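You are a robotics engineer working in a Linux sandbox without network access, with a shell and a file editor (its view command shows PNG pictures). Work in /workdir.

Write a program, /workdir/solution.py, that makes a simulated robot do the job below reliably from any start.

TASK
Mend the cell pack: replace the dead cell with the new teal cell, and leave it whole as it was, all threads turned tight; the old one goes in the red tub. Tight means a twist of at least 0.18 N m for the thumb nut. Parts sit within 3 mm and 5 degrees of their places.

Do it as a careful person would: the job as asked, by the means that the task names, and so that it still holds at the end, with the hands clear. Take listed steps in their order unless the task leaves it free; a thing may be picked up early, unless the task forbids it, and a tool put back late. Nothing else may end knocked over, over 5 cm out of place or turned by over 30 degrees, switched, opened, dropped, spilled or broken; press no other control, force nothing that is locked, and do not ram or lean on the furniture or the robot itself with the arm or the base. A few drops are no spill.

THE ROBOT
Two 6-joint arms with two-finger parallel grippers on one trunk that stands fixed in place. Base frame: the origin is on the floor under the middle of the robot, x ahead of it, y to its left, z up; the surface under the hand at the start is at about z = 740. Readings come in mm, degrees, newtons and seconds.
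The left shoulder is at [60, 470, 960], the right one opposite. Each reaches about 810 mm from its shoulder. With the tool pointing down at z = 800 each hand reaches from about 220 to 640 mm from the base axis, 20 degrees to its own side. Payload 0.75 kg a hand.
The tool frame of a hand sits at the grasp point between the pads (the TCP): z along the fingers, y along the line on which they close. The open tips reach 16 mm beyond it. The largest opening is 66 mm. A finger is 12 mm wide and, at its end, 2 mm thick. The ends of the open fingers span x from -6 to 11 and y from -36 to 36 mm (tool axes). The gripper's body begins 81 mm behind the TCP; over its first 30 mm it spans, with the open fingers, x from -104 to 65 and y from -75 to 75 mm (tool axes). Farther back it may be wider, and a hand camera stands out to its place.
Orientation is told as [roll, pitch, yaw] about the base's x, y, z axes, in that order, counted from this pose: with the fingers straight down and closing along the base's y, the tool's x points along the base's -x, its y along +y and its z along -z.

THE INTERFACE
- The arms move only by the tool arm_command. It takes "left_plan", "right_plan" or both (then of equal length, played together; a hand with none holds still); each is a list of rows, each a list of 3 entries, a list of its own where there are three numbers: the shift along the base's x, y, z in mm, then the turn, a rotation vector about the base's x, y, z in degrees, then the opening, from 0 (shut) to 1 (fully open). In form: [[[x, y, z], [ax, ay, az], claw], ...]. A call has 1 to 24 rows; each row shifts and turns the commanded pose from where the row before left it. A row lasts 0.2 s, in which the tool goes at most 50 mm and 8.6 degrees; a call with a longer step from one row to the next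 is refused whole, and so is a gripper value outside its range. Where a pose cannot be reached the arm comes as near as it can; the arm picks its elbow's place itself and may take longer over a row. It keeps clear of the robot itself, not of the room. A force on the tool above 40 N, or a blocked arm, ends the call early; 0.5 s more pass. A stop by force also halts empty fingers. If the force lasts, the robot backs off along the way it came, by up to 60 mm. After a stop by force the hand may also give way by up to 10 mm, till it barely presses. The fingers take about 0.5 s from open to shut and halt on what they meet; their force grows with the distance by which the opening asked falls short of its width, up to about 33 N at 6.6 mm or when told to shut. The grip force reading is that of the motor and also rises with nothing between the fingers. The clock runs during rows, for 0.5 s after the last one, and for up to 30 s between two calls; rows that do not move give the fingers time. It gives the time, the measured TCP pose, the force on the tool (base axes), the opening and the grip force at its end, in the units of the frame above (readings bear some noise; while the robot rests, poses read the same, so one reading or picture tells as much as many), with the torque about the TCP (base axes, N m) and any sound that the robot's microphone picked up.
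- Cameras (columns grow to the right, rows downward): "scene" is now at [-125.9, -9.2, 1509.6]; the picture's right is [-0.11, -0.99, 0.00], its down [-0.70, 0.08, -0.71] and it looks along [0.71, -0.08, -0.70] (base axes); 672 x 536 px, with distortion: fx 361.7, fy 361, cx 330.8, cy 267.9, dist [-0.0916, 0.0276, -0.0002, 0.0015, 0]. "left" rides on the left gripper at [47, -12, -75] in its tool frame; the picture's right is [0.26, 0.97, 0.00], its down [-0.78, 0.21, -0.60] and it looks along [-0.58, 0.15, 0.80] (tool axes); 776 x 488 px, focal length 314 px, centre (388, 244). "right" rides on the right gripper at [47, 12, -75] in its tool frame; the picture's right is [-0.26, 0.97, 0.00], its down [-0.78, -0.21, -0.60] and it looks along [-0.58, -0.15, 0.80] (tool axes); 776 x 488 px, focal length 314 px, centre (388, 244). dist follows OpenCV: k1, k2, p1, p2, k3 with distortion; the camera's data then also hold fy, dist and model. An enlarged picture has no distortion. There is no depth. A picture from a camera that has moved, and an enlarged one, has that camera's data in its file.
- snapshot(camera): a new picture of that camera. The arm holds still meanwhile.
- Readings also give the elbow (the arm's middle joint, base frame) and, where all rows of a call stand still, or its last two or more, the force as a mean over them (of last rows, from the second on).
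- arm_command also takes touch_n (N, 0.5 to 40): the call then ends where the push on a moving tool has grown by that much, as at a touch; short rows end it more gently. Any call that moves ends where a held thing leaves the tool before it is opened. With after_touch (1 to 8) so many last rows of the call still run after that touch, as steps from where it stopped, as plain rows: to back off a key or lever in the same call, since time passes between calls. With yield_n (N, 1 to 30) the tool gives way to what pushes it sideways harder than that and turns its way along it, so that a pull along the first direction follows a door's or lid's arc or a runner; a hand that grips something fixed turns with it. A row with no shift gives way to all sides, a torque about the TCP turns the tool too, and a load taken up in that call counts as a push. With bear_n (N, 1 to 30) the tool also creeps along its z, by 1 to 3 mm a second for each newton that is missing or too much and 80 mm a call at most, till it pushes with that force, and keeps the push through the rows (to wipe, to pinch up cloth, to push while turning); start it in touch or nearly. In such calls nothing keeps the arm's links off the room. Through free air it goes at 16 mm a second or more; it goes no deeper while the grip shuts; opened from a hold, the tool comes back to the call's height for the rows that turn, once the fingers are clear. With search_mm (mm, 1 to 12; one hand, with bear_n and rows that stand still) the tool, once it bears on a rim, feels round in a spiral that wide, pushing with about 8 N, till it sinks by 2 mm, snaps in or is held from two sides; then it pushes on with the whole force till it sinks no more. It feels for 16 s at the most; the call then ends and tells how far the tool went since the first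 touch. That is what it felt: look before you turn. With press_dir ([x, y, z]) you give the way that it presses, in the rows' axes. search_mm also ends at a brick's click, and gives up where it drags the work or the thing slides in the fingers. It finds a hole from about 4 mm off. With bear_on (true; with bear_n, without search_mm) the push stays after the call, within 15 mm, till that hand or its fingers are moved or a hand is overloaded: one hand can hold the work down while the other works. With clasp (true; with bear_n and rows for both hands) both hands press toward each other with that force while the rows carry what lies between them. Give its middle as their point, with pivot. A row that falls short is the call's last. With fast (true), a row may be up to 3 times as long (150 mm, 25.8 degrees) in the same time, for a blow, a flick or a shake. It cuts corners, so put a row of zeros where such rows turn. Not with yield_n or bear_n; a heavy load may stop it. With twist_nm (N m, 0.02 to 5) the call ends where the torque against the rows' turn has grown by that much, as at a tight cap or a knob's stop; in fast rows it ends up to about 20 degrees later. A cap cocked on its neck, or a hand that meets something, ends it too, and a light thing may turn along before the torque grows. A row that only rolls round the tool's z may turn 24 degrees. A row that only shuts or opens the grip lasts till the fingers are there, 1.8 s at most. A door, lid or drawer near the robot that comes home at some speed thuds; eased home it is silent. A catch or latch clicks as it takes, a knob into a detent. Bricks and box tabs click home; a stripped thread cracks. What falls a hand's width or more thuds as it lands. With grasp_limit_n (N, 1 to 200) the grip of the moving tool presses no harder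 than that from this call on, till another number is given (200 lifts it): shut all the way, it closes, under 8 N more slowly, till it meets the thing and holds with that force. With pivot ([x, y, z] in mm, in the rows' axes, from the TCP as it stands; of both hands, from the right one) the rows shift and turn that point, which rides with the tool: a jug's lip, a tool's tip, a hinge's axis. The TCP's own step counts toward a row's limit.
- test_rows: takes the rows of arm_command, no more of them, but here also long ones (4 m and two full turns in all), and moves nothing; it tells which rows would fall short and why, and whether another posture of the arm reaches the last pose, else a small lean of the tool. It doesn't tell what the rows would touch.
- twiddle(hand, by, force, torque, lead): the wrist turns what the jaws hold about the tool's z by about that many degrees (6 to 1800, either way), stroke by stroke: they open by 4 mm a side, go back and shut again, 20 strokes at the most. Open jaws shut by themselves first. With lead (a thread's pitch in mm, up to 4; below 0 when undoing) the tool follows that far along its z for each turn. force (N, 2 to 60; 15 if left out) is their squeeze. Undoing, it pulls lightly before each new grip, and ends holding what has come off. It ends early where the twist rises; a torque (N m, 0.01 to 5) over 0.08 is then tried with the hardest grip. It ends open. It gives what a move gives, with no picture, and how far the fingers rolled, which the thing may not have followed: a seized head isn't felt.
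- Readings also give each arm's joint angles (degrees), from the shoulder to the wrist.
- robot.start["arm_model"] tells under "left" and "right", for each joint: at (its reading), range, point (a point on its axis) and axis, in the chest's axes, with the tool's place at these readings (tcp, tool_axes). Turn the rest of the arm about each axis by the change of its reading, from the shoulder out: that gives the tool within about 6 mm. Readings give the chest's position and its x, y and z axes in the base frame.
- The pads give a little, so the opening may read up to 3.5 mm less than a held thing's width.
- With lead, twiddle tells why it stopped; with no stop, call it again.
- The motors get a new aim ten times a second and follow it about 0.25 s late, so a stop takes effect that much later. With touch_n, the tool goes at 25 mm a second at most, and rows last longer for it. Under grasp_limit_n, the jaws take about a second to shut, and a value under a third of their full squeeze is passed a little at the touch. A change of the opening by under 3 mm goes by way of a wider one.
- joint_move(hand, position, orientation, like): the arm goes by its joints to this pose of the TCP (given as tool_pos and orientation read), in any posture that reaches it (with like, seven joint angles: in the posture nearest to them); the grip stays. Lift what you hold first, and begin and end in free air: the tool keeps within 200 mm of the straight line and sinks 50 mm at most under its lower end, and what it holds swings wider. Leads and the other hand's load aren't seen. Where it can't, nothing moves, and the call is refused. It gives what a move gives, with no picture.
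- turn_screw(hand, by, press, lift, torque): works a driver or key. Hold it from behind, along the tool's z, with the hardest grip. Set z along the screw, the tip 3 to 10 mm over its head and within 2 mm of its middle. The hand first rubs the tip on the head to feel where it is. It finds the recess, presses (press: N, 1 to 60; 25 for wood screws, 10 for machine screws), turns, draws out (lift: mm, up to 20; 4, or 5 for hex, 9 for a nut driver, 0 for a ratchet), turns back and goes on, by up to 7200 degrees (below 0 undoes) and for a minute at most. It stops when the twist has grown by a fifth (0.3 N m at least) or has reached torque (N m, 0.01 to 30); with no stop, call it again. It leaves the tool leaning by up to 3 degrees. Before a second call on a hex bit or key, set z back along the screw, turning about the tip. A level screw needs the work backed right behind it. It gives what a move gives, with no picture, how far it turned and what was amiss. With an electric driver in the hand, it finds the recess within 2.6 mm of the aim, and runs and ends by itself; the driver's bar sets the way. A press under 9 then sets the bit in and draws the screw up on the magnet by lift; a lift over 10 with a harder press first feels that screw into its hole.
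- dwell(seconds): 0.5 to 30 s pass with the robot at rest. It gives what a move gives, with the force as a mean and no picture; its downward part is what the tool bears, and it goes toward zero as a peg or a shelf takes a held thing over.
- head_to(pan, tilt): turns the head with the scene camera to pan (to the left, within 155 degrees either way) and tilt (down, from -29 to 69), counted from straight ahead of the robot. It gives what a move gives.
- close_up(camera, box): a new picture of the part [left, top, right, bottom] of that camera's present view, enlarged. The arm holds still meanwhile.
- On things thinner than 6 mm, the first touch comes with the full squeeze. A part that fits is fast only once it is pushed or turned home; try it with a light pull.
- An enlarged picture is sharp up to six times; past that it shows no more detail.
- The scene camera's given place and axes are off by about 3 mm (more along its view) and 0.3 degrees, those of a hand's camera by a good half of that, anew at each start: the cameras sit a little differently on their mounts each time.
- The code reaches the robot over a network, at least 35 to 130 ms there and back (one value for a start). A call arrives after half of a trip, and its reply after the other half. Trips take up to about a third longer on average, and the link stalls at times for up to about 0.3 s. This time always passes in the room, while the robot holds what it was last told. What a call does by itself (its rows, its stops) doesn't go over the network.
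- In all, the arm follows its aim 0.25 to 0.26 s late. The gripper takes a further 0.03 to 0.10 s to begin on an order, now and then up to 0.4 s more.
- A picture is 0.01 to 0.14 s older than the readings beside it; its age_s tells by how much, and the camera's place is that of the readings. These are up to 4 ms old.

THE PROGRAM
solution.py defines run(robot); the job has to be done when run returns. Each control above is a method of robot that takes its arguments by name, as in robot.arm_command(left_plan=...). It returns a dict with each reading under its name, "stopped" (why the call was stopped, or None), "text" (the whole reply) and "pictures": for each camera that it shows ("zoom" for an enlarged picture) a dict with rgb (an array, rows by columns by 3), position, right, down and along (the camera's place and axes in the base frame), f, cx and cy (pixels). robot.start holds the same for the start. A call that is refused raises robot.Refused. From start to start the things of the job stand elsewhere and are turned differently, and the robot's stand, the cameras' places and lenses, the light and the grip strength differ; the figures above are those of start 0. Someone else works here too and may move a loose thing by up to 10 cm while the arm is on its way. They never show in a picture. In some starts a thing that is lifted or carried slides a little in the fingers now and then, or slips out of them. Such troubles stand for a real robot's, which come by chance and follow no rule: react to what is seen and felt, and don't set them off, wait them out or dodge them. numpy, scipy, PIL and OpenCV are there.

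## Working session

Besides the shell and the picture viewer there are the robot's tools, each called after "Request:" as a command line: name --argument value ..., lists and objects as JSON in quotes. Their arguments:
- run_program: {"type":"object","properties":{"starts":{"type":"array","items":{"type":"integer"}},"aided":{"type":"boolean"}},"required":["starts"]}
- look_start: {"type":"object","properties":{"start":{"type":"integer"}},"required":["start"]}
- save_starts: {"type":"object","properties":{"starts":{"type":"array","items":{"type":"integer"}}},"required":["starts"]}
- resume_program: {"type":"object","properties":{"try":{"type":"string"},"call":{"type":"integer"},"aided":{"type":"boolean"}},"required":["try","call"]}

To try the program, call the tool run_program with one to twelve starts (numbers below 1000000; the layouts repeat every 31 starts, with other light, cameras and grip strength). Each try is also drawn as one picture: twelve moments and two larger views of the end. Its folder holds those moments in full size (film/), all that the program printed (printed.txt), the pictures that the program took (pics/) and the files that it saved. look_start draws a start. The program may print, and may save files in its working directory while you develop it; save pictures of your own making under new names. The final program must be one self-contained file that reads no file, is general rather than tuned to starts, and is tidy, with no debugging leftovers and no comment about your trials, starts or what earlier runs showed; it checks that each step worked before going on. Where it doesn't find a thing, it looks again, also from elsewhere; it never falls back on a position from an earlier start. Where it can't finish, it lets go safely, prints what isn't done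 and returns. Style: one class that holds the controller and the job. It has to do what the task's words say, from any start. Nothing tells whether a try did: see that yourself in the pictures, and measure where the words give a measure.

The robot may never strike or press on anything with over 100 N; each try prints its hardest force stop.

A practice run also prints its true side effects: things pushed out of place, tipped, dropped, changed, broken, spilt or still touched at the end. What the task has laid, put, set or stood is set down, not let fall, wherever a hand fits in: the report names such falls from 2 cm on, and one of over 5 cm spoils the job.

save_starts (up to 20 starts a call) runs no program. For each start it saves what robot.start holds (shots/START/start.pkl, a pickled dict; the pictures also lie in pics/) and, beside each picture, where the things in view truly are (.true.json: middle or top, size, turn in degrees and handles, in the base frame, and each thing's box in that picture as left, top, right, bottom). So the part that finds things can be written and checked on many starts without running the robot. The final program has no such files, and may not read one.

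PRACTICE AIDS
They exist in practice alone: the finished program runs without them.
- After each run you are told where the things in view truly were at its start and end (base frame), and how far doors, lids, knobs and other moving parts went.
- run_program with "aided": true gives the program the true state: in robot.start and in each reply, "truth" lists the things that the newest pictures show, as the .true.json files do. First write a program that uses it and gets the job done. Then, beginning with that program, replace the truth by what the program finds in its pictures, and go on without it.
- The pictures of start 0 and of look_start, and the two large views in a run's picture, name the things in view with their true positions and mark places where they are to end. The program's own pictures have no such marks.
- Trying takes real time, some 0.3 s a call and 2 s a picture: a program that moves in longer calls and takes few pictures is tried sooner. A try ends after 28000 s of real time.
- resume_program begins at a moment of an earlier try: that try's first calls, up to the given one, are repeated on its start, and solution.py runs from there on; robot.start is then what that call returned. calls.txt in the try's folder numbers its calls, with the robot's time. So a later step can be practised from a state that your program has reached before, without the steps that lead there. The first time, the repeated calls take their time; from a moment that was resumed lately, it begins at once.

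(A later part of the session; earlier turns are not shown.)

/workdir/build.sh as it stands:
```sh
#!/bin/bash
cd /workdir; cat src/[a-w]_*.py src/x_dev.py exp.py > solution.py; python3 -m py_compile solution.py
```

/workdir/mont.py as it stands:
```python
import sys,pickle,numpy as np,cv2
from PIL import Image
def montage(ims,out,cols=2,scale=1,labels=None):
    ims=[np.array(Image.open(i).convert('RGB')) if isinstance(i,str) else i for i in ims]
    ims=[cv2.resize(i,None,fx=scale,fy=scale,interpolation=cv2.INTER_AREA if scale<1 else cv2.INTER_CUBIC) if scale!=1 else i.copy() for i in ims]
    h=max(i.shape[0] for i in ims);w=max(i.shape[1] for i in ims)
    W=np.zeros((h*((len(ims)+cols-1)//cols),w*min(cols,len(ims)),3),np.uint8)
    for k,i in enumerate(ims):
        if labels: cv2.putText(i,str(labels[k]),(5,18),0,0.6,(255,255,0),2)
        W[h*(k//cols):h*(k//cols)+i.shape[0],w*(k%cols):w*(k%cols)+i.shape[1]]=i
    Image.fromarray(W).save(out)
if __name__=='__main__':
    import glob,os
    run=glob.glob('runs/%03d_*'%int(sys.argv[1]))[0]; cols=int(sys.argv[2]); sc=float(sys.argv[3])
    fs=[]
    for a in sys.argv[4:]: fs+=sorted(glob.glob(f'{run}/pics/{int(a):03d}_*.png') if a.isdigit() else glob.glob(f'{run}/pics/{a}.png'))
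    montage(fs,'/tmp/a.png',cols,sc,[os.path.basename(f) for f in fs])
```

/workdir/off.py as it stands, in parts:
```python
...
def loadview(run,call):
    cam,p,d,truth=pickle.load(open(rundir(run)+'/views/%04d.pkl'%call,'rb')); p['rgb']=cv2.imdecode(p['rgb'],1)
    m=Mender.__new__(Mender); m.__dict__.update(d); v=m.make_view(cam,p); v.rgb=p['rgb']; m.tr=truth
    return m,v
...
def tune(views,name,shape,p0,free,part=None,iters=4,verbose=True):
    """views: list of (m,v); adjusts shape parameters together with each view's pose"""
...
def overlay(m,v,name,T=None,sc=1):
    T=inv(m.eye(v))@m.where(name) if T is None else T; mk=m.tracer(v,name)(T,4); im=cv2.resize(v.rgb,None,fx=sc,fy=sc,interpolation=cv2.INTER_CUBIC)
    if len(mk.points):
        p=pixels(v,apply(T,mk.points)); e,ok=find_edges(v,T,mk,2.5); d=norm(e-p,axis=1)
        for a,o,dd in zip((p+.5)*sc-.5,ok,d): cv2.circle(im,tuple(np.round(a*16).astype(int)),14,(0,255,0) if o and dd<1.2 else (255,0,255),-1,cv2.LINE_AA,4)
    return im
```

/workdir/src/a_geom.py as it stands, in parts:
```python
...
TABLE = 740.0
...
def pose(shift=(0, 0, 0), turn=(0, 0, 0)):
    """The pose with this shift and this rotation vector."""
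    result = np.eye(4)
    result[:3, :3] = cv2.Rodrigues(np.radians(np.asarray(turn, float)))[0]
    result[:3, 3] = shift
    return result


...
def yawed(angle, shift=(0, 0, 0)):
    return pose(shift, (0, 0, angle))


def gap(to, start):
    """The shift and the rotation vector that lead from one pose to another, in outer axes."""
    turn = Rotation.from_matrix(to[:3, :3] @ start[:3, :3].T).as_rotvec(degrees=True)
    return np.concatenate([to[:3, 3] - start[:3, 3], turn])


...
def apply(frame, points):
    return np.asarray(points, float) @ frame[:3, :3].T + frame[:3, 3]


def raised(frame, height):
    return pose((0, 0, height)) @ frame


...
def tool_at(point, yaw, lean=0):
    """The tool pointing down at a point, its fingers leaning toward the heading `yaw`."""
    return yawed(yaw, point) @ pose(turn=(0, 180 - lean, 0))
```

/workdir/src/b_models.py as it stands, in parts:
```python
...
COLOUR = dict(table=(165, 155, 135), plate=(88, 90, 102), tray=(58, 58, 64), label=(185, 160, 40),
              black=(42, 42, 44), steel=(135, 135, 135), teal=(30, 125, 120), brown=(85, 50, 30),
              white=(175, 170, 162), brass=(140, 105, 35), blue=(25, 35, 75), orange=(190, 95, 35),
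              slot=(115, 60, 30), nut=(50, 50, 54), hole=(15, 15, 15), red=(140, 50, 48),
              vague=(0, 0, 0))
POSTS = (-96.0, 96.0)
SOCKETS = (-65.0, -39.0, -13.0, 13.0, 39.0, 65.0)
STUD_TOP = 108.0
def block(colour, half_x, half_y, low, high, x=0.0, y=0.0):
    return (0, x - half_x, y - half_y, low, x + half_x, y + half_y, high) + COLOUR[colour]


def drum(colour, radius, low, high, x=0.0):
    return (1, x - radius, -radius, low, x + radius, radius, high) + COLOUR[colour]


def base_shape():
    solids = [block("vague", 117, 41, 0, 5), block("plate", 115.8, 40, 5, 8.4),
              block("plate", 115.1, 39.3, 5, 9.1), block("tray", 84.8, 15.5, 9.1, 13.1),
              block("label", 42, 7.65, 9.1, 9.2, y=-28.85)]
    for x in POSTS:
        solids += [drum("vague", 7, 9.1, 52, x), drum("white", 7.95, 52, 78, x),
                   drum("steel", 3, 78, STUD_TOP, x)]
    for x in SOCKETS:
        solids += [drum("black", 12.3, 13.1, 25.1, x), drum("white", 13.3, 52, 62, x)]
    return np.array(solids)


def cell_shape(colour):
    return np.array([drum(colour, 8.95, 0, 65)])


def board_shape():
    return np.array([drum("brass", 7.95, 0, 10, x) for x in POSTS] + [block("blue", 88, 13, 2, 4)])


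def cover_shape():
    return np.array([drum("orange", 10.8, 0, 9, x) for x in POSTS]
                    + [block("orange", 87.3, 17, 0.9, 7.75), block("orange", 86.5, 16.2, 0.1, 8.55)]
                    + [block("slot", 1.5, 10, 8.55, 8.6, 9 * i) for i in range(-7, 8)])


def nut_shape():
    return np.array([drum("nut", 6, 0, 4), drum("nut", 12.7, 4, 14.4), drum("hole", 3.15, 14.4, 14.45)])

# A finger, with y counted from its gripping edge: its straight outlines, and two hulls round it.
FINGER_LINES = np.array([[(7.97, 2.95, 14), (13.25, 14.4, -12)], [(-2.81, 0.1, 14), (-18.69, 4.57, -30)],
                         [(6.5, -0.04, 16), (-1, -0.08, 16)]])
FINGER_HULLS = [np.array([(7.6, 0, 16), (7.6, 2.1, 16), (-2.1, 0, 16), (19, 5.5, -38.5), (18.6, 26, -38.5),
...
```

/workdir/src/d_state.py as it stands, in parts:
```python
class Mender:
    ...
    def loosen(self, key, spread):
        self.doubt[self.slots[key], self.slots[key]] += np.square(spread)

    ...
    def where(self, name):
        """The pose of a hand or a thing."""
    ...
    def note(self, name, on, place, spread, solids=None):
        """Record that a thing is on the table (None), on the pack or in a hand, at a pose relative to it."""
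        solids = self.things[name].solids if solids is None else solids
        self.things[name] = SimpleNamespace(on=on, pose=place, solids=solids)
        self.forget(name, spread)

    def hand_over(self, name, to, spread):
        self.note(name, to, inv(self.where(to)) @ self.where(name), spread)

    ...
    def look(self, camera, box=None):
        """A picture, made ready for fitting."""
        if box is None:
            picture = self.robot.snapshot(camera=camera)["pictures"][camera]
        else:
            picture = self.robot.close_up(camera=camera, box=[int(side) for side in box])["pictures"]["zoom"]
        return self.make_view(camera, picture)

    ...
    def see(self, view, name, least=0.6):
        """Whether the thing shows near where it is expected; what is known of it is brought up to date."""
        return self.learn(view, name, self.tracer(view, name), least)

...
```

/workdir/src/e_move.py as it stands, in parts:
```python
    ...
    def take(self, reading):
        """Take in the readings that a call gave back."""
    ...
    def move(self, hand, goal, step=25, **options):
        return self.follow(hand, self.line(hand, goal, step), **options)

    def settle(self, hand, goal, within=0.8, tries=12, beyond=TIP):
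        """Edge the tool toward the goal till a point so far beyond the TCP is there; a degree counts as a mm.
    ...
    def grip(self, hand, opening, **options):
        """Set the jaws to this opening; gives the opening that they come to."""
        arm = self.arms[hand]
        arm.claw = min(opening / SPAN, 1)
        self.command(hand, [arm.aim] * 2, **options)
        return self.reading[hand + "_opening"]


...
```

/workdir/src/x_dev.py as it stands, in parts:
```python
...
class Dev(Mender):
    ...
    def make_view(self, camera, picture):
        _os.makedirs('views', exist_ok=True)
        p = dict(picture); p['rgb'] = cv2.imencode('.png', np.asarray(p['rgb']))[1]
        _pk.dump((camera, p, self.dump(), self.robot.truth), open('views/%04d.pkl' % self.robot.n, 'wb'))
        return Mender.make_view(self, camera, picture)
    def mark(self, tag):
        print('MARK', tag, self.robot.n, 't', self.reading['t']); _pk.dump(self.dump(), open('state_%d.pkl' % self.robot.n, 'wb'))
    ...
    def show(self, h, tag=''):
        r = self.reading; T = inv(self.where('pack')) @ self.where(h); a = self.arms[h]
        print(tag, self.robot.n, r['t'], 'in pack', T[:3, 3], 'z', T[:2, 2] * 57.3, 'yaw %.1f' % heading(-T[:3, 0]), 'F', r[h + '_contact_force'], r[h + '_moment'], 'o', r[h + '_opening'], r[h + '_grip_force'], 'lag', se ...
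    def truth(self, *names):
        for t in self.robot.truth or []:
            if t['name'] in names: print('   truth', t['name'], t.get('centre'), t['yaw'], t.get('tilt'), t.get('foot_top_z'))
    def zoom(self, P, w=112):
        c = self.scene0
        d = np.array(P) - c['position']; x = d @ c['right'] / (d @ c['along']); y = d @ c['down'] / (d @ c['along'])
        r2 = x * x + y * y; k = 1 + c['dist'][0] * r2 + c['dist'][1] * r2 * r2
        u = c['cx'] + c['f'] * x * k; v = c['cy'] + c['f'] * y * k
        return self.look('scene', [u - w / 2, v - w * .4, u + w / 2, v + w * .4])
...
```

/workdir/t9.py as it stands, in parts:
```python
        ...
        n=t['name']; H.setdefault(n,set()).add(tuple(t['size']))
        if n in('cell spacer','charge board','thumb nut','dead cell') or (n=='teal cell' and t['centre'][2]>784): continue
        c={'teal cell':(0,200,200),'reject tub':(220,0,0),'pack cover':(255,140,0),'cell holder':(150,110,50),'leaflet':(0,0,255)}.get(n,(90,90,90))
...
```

View /tmp/a.png

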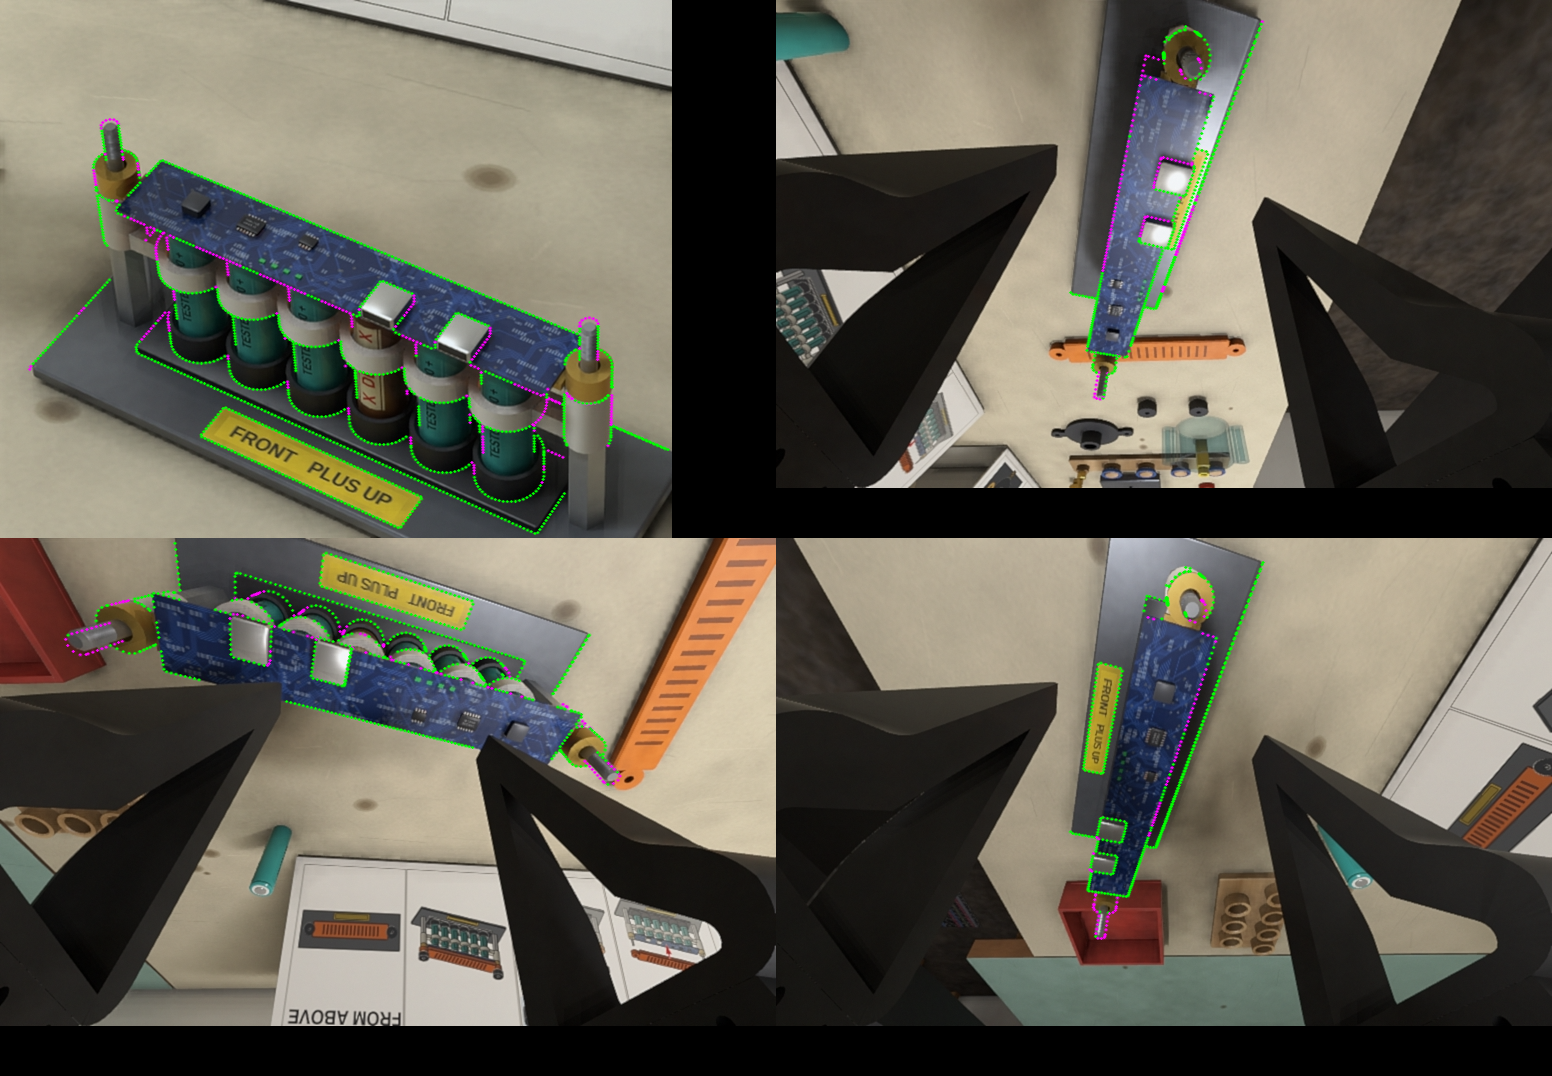

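```bash
cd /workdir && python3 - <<'EOF'
s=open('src/b_models.py').read()
s=s.replace('''    return np.array([drum("brass", 7.95, 0, 10, x) for x in POSTS] + [block("blue", 88, 13, 2, 4)])''',
'''    return np.array([drum("brass", 7.9, 0, 10, x) for x in POSTS] + [drum("vague", 3.8, 10, 10.05, x) for x in POSTS]
                    + [block("blue", 86.1, 13.9, 4.2, 5.8), block("vague", 90, 7, 3, 4.1)]
                    + [block("steel", 6.5, 7.1, 5.8, 9.6, x, -7.8) for x in (22.3, 52.3)])''')
s=s.replace("blue=(25, 35, 75)","blue=(40, 52, 95)")
s=s.replace('drum("steel", 3, 78, STUD_TOP, x)]','drum("stud", 3, 78, 105, x), drum("vague", 3, 105, STUD_TOP, x)]')
s=s.replace("vague=(0, 0, 0)","stud=(95, 95, 100), vague=(0, 0, 0)")
open('src/b_models.py','w').write(s)
EOF
cat > exp0.py <<'EOF'
def helpers(m,h):
    def over(g,z=TABLE+150):
        T=m.where(h); m.move(h,raised(T,max(z-T[2,3],1)),12); m.move(h,raised(g,z-g[2,3]))
    def put(name,place):
        g=place@inv(m.where(name))@m.where(h); over(g); m.move(h,raised(g,10),20); m.move(h,raised(g,-2),3,free=False); print('put',gap(m.where(name),place))
        m.hand_over(name,None,[1,1,.3,.3,.3,1]); m.grip(h,m.reading[h+'_opening']+16); m.move(h,raised(g,30),10); m.see(m.look(h),name)
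    return over,put
EOF
cat exp0.py > exp.py; cat >> exp.py <<'EOF'
RESUME=('017_start5',206)
def experiment(m):
    h='left'; a=m.arms[h]; over,put=helpers(m,h)
    m.things['board'].solids=board_shape(); m.things['pack'].solids=base_shape()
    g=m.where('pack')@tool_at((0,0,95),180); m.grip(h,50); m.move(h,raised(g,35)); m.see(m.look(h),'pack'); m.move(h,g,8); m.settle(h,g,1); m.grip(h,0); m.show(h,'board')
    m.hand_over('board',h,[.5,.5,.5,2,2,1]); m.move(h,raised(g,40),4,free=False); m.show(h,'lifted'); v=m.look(h); m.see(v,'board')
    P=apply(m.where('pack'),(0,0,70)); m.zoom(P,100)
    put('board',yawed(180,(480,472,TABLE)))
    m.mark('board off')
    m.move(h,tool_at((300,470,1000),0)); m.zoom((480,460,745),110); m.zoom(P,90); m.zoom(apply(m.where('pack'),(30,0,70)),50); m.zoom((432,-28,760),70); m.zoom((639,115,772),40)
    m.grip(h,66)
    for p,y in (((0,-35,140),90),((60,0,135),180),((13,0,125),0),((13,0,110),180)):
        m.move(h,m.where('pack')@tool_at(p,y)); m.see(m.look(h),'pack')
    m.grip(h,36)
    g=m.where('pack')@tool_at((13,0,81),180); m.move(h,g,8); m.settle(h,g,1); m.grip(h,0); m.show(h,'cell'); m.look(h)
    m.hand_over('cell 3',h,[.5,.5,.5,1,1,1]); m.move(h,raised(g,75),5,free=False); m.show(h,'lifted'); v=m.look(h); m.see(v,'cell 3')
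    m.zoom(apply(m.where('pack'),(13,0,90)),50); m.truth('dead cell')
    m.mark('cell out')
    m.move(h,raised(g,75)@pose((25,0,0))); m.look(h); m.look(h,[288,150,488,280])
EOF
./build.sh
```

```text
(no output)
```

Request:
resume_program --try "017_start5" --call 206 --aided true

```text
start 5: the program ran to its end; ended at 449 s after 55 calls; force stops 0; side effects: pack cell dead is still touched; picture: runs/018_start5/film.png
truly, at the start (base frame, mm): cell pack base middle [475.0, 215.0, 794.0], turned -106.0 degrees; teal cell middle [494.0, 278.0, 785.0], turned -106.0 degrees; teal cell middle [486.0, 253.0, 785.0], turned -106.0 degrees; teal cell middle [479.0, 228.0, 785.0], turned -106.0 degrees; teal cell middle [639.0, 115.0, 772.0], turned 174.0 degrees; teal cell middle [464.0, 178.0, 785.0], turned -106.0 degrees; teal cell middle [457.0, 153.0, 785.0], turned -106.0 degrees; cell spacer middle [475.0, 215.0, 805.0], turned -106.0 degrees; charge board middle [475.0, 216.0, 823.0], turned -106.0 degrees; pack cover middle [475.0, 215.0, 832.0], turned -106.0 degrees; thumb nut middle [502.0, 308.0, 844.0], turned -106.0 degrees; thumb nut middle [449.0, 123.0, 844.0], turned -106.0 degrees; dead cell middle [472.0, 203.0, 785.0], turned -106.0 degrees; red tub top [432.0, -28.0, 744.0], turned -90.0 degrees; reject tub middle [432.0, -28.0, 757.0], turned -90.0 degrees; cell holder middle [587.0, -28.0, 750.0], turned -90.0 degrees
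truly, at the end (base frame, mm): cell pack base middle [475.0, 215.0, 794.0], turned -107.0 degrees; teal cell middle [493.0, 277.0, 785.0], turned -106.0 degrees; teal cell middle [486.0, 252.0, 785.0], turned -106.0 degrees; teal cell middle [479.0, 227.0, 785.0], turned -107.0 degrees; teal cell middle [639.0, 115.0, 772.0], turned 174.0 degrees; teal cell middle [464.0, 178.0, 785.0], turned -106.0 degrees; teal cell middle [457.0, 153.0, 785.0], turned -106.0 degrees; cell spacer middle [476.0, 215.0, 805.0], turned -107.0 degrees; charge board middle [482.0, 470.0, 745.0], turned -180.0 degrees; pack cover middle [482.0, 407.0, 744.0], turned -180.0 degrees; thumb nut middle [422.0, 533.0, 747.0], turned -67.0 degrees; thumb nut middle [489.0, 533.0, 747.0], turned -80.0 degrees; dead cell middle [465.0, 178.0, 860.0], turned -108.0 degrees; red tub top [432.0, -28.0, 744.0], turned -90.0 degrees; reject tub middle [432.0, -28.0, 757.0], turned -90.0 degrees; cell holder middle [587.0, -28.0, 750.0], turned -90.0 degrees
```

```bash
cd /workdir; ./lg 18; python3 mont.py 18 4 .55 '*'
```

```text
 fit 210 left pack 239 0.60 [0.02 -0.13 -0.02 -0.16 -0.05 -0.04] 0.8s
 settle 211 2 True [-1.19 0.96 0.03 -0.06 0.39 0.39] [-0.07 -0.49 -0.66 -0.63 0.02 0.18]
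board 214 378.1 [-0.04 0.23 95.72] z [-0.46 -0.11] yaw 179.8 F [-2.1, 1.3, -0.1] [0.19, 0.21, -0.01] o 27.4 33.3 lag [-0.01 -0. 0.18 0.2 -0.41 -0.08]
lifted 215 380.9 [0.03 -0.22 133.71] z [-0.46 -0.39] yaw 179.7 F [-0.3, 0.5, -7.4] [-0.08, -0.28, -0.02] o 27.4 33.5 lag [-0.16 -1.56 -0.09 0.49 -0.3 -0.22]
 fit 216 left board 183 0.82 [-0.18 0.35 -0.27 1.21 -0.6 -0.15] 0.4s
put [2.44 -0.66 -1.07 -0. -0.39 0.01]
 fit 224 left board 132 0.66 [-0.07 -0.13 -0.31 0.02 -0.22 -0.] 0.4s
MARK board off 224 t 395.1
 fit 233 left pack 321 0.79 [0.16 -0.18 -0.26 -0.04 -0.01 -0.05] 0.6s
 fit 235 left pack 416 0.77 [0.16 -0.33 -0.06 -0.06 -0.06 -0.06] 0.5s
 fit 238 left pack 418 0.81 [0.42 -0.34 0.08 -0.03 -0.07 -0.07] 0.6s
 fit 241 left pack 333 0.69 [0.02 -0.3 -0.12 -0.01 -0.05 -0.03] 0.6s
 settle 243 10 True [-0.94 0.02 -0.75 -0.29 -0.11 0.19] [-0.38 0.95 -0.97 -0.74 0.38 0.06]
cell 254 443.1 [13.93 0.56 82.07] z [-0.8 0.2] yaw 179.9 F [11.2, -7.7, -0.8] [0.17, 0.2, -0.03] o 16.5 32.7 lag [-0.01 -1.18 0.65 -0.06 -0.3 0.]
lifted 256 447.2 [13.14 -0.01 156.9] z [0.2 0.04] yaw 179.9 F [-0.3, 0.1, -7.5] [-0.06, -0.15, 0.03] o 16.5 33.2 lag [-0.12 -1.08 -0.48 -0.06 0.18 0.05]
 fit 257 left cell 3 33 0.65 [0.14 0.16 -0.21 -0.25 0.97 0.] 0.2s
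 truth dead cell [472.0, 202.0, 861.0] -108.0 1 [828.0, 893.0]
MARK cell out 258 t 447.2
MARK end 261 t 448.9
cpu 7.707445062
```

```bash
cd /workdir && ls runs/018_start5/views | tr '\n' ' '; python3 mont.py 18 4 .55 $(ls runs/018_start5/pics/*.png | tail -15 | xargs -n1 basename | cut -c1-3 | sed '7d;11d;14d')
```

```text
0210.pkl 0216.pkl 0217.pkl 0224.pkl 0226.pkl 0227.pkl 0228.pkl 0229.pkl 0230.pkl 0233.pkl 0235.pkl 0238.pkl 0241.pkl 0255.pkl 0257.pkl 0258.pkl 0260.pkl 0261.pkl 
```

View /tmp/a.png

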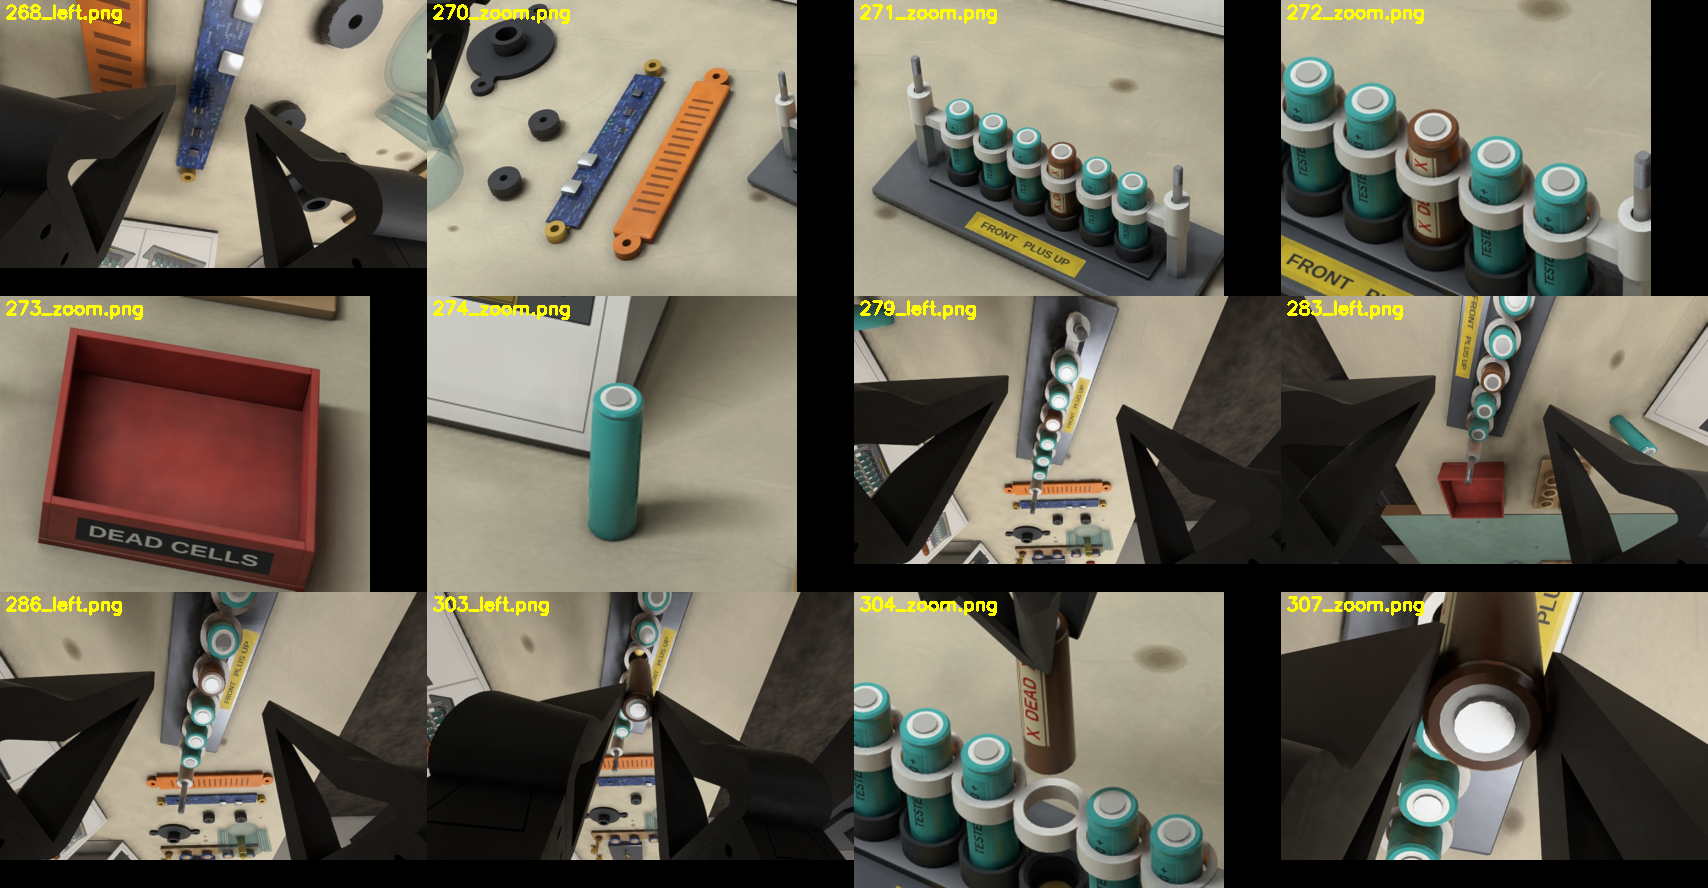

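```bash
cd /workdir && cat > t10.py <<'EOF'
from off import *
import off
def shape(p):
    return np.array([drum("brass", p['r'], 0, p['h'], x) for x in POSTS] + [drum("vague", 3.8, p['h'], p['h']+.05, x) for x in POSTS]+[block("blue", p['x'], p['y'], p['z0'], p['z1']),block("vague",90,7,3,4.1)]
      +[block("steel",p['ux'],p['uy'],p['z1'],p['uz'],x,p['uc']) for x in (p['u1'],p['u2'])])
p0=dict(r=7.9,h=10,x=86.1,y=13.9,z0=4.2,z1=5.8,ux=6.5,uy=7.1,uz=9.6,u1=22.3,u2=52.3,uc=-7.8)
ims=[]
V=[loadview(18,c) for c in (216,217,224,226)]
for m,v in V: m.loosen('board',[1]*6); m.see(v,'board',.3)
p,F=tune(V,'board',shape,p0,['x','y','z0','z1','uz','ux','uy','r']); ims+=[overlay(*V[i],'board',F[i]) for i in (0,3)]
def cell(p,c='teal'): return np.array([drum(c,p['r'],0,p['a']),drum(c,p['r2'],0,p['b']),drum('white',p['w'],p['b'],p['b']+.1),drum('vague',5.2,p['b']+.1,65)])
p0=dict(r=8.95,a=63,r2=8.3,b=64,w=7)
V=[loadview(18,c) for c in (230,238,233)]
for m,v in V: m.note('new',None,pose((639,115,TABLE)),[2,2,.5,.1,.1,.1],cell(p0)); m.see(v,'new',.3)
p,F=tune(V,'new',cell,p0,list(p0)); ims+=[overlay(*V[i],'new',F[i]) for i in (0,)]
def base(p):
    solids = [block("vague", 117, 41, 0, 5), block("plate", 115.8, 40, 5, 8.4),
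              block("plate", 115.1, 39.3, 5, 9.1), block("tray", 84.8, 15.5, 9.1, 13.1),
              block("label", 42, 7.65, 9.1, 9.2, y=-28.85)]
    for x in POSTS:
        solids += [drum("vague", 7, 9.1, 52, x), drum("white", p['b'], 52, p['bh'], x), drum("vague", 4, p['bh'], p['bh']+.05, x),block("white",6,p['by'],52,62,x*.86),
                   drum("stud", p['s'], 78, 105, x), drum("vague", 3, 105, STUD_TOP, x)]
    for x in SOCKETS:
        solids += [drum("black", 12.3, 13.1, 25.1, x), drum("white", p['R'], p['z0'], p['z1'], x),drum("vague", 10, p['z1'], p['z1']+.05, x)]
    return np.array(solids)
V=[loadview(18,c) for c in (227,228,233,235,238,241,257,258)]
for m,v in V:
    for i in range(6): m.things['cell %d'%i].solids=cell(p,'brown' if i==3 else 'teal')
p0=dict(b=7.95,bh=78,by=5,s=3,R=13.3,z0=52,z1=62)
p,F=tune(V,'pack',base,p0,list(p0)); ims+=[overlay(*V[i],'pack',F[i]) for i in (0,5)]
def tub(p):
    return np.array([block("red",p['x']-1,p['y']-1,0,4)]+[block("wall",p['x'],p['t']/2,0,p['h'],0,s*(p['y']-p['t']/2)) for s in(-1,1)]+[block("wall",p['t']/2,p['y'],0,p['h'],s*(p['x']-p['t']/2)) for s in(-1,1)]
     +[block("red",p['x'],p['t']/2,p['h'],p['h']+.05,0,s*(p['y']-p['t']/2)) for s in(-1,1)]+[block("red",p['t']/2,p['y'],p['h'],p['h']+.05,s*(p['x']-p['t']/2)) for s in(-1,1)])
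COLOUR['wall']=(95,32,28)
p0=dict(x=62,y=52,t=4,h=34)
V=[loadview(18,c) for c in (229,238)]
for m,v in V: m.note('tub',None,yawed(-90,(432,-28,TABLE)),[2,2,.5,.1,.1,1],tub(p0)); m.see(v,'tub',.3)
p,F=tune(V,'tub',tub,p0,['t','h','y']); ims+=[overlay(*V[i],'tub',F[i]) for i in (0,)]
montage(ims,'/tmp/a.png',3,.8)
EOF
python3 t10.py | sed 's/np.float64//g'
```

```text
share 0.90 414; share 0.79 456; share 0.67 406; share 0.49 460; {'x': ((87.27), 0.14), 'y': ((14.05), 0.04), 'z0': ((3.25), 0.14), 'z1': ((4.26), 0.12), 'uz': ((10.34), 0.2), 'ux': ((5.94), 0.05), 'uy': ((7.05), 0.09), 'r': ((7.82), 0.04)}
share 0.85 365; share 1.00 51; share 1.00 54; {'r': ((9.02), 0.02), 'a': ((62.83), 0.48), 'r2': ((8.12), 0.12), 'b': ((64.13), 0.56), 'w': ((6.43), 0.04)}
share 0.84 1735; share 0.76 1870; share 0.89 670; share 0.78 781; share 0.86 806; share 0.78 792; share 0.72 451; share 0.64 1318; {'b': ((8.09), 0.04), 'bh': ((78.4), 0.1), 'by': ((4.47), 0.05), 's': ((2.9), 0.03), 'R': ((13.72), 0.02), 'z0': ((52.99), 0.04), 'z1': ((61.91), 0.08)}
share 0.88 2042; share 1.00 433; {'t': ((4.09), 0.02), 'h': ((33.3), 0.13), 'y': ((52.14), 0.09)}
```

View /tmp/a.png

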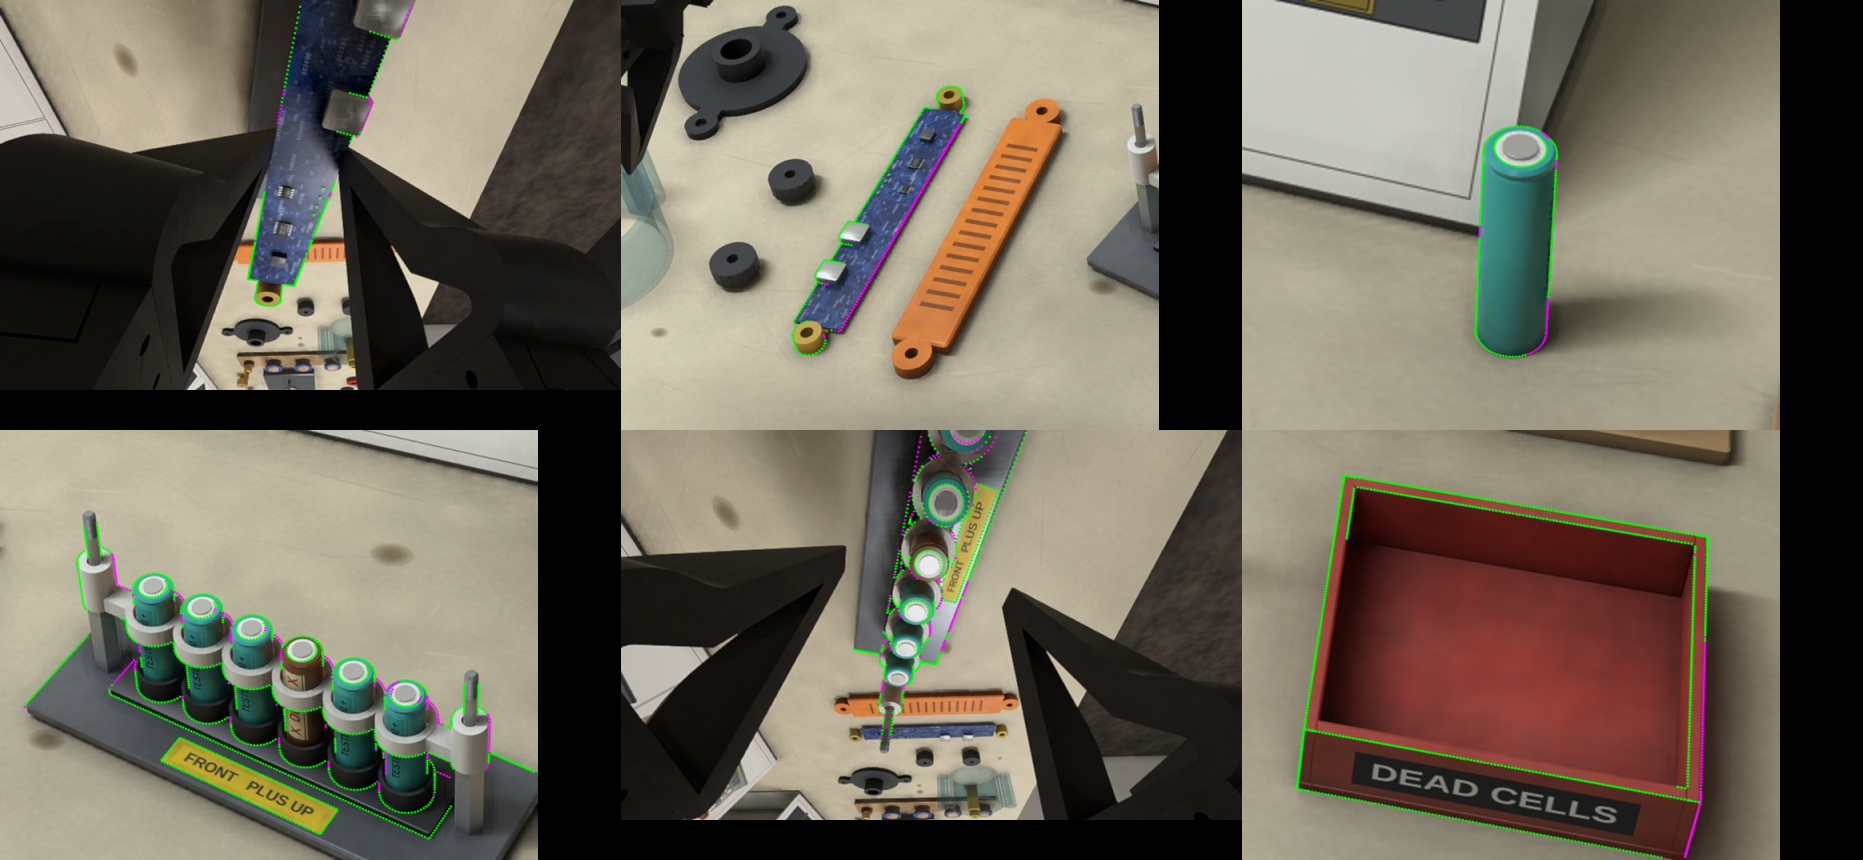

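```bash
cd /workdir && python3 - <<'EOF'
s=open('src/b_models.py').read()
a=s.index("def base_shape"); b=s.index("def cover_shape")
s=s[:a]+'''def base_shape():
    solids = [block("vague", 117, 41, 0, 5), block("plate", 115.8, 40, 5, 8.4),
              block("plate", 115.1, 39.3, 5, 9.1), block("tray", 84.8, 15.5, 9.1, 13.1),
              block("label", 42, 7.65, 9.1, 9.2, y=-28.85)]
    for x in POSTS:
        solids += [drum("vague", 7, 9.1, 52, x), drum("white", 8, 52, 78, x), drum("vague", 4, 78, 78.05, x),
                   block("white", 6, 4.5, 52.5, 62, 0.86 * x),
                   drum("stud", 2.95, 78, 105, x), drum("vague", 3, 105, STUD_TOP, x)]
    for x in SOCKETS:
        solids += [drum("black", 12.3, 13.1, 25.1, x), drum("white", 13.6, 52.5, 62, x),
                   drum("vague", 10, 62, 62.05, x)]
    return np.array(solids)


def cell_shape(colour):
    return np.array([drum(colour, 9, 0, 62.9), drum(colour, 8.1, 0, 64.1),
                     drum("white", 6.45, 64.1, 64.2), drum("vague", 5.2, 64.2, 65)])


def board_shape():
    return np.array([drum("brass", 7.9, 0, 10, x) for x in POSTS]
                    + [drum("vague", 3.8, 10, 10.05, x) for x in POSTS]
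                    + [block("blue", 87, 14, 2.9, 4.3), block("vague", 90, 7, 1, 2.9)]
                    + [block("steel", 6.3, 7, 4.3, 9.8, x, -8) for x in (22, 52)])


'''+s[b:]
s=s.replace('''

# A finger, with''','''

def tub_shape():
    solids = [block("red", 61, 51, 0, 4)]
    for side, (colour, low, high) in itertools.product((-1, 1), (("wall", 0, 33.8), ("red", 33.8, 33.9))):
        solids += [block(colour, 62, 2, low, high, y=50 * side), block(colour, 2, 52, low, high, 60 * side)]
    return np.array(solids)


# A finger, with''')
s=s.replace("stud=(95, 95, 100),","wall=(95, 32, 28), stud=(95, 95, 100),")
open('src/b_models.py','w').write(s)
EOF
cat > exp.py <<'EOF'
RESUME=None
def experiment(m):
    m.move('right',tool_at((300,-470,1070),0),45)
    m.move('left',tool_at((260,560,1070),0),45)
    m.take(m.robot.head_to(pan=14,tilt=50))
    p=m.robot.snapshot(camera='scene')['pictures']['scene']; m.scene0={k:v for k,v in p.items() if k!='rgb'}; m.make_view('scene',p)
    f=p['f']
    m.zoom((480,190,760),f*1.15); m.zoom((500,10,760),f*.65); m.zoom((480,400,760),f*.6)
EOF
./build.sh
```

```text
(no output)
```

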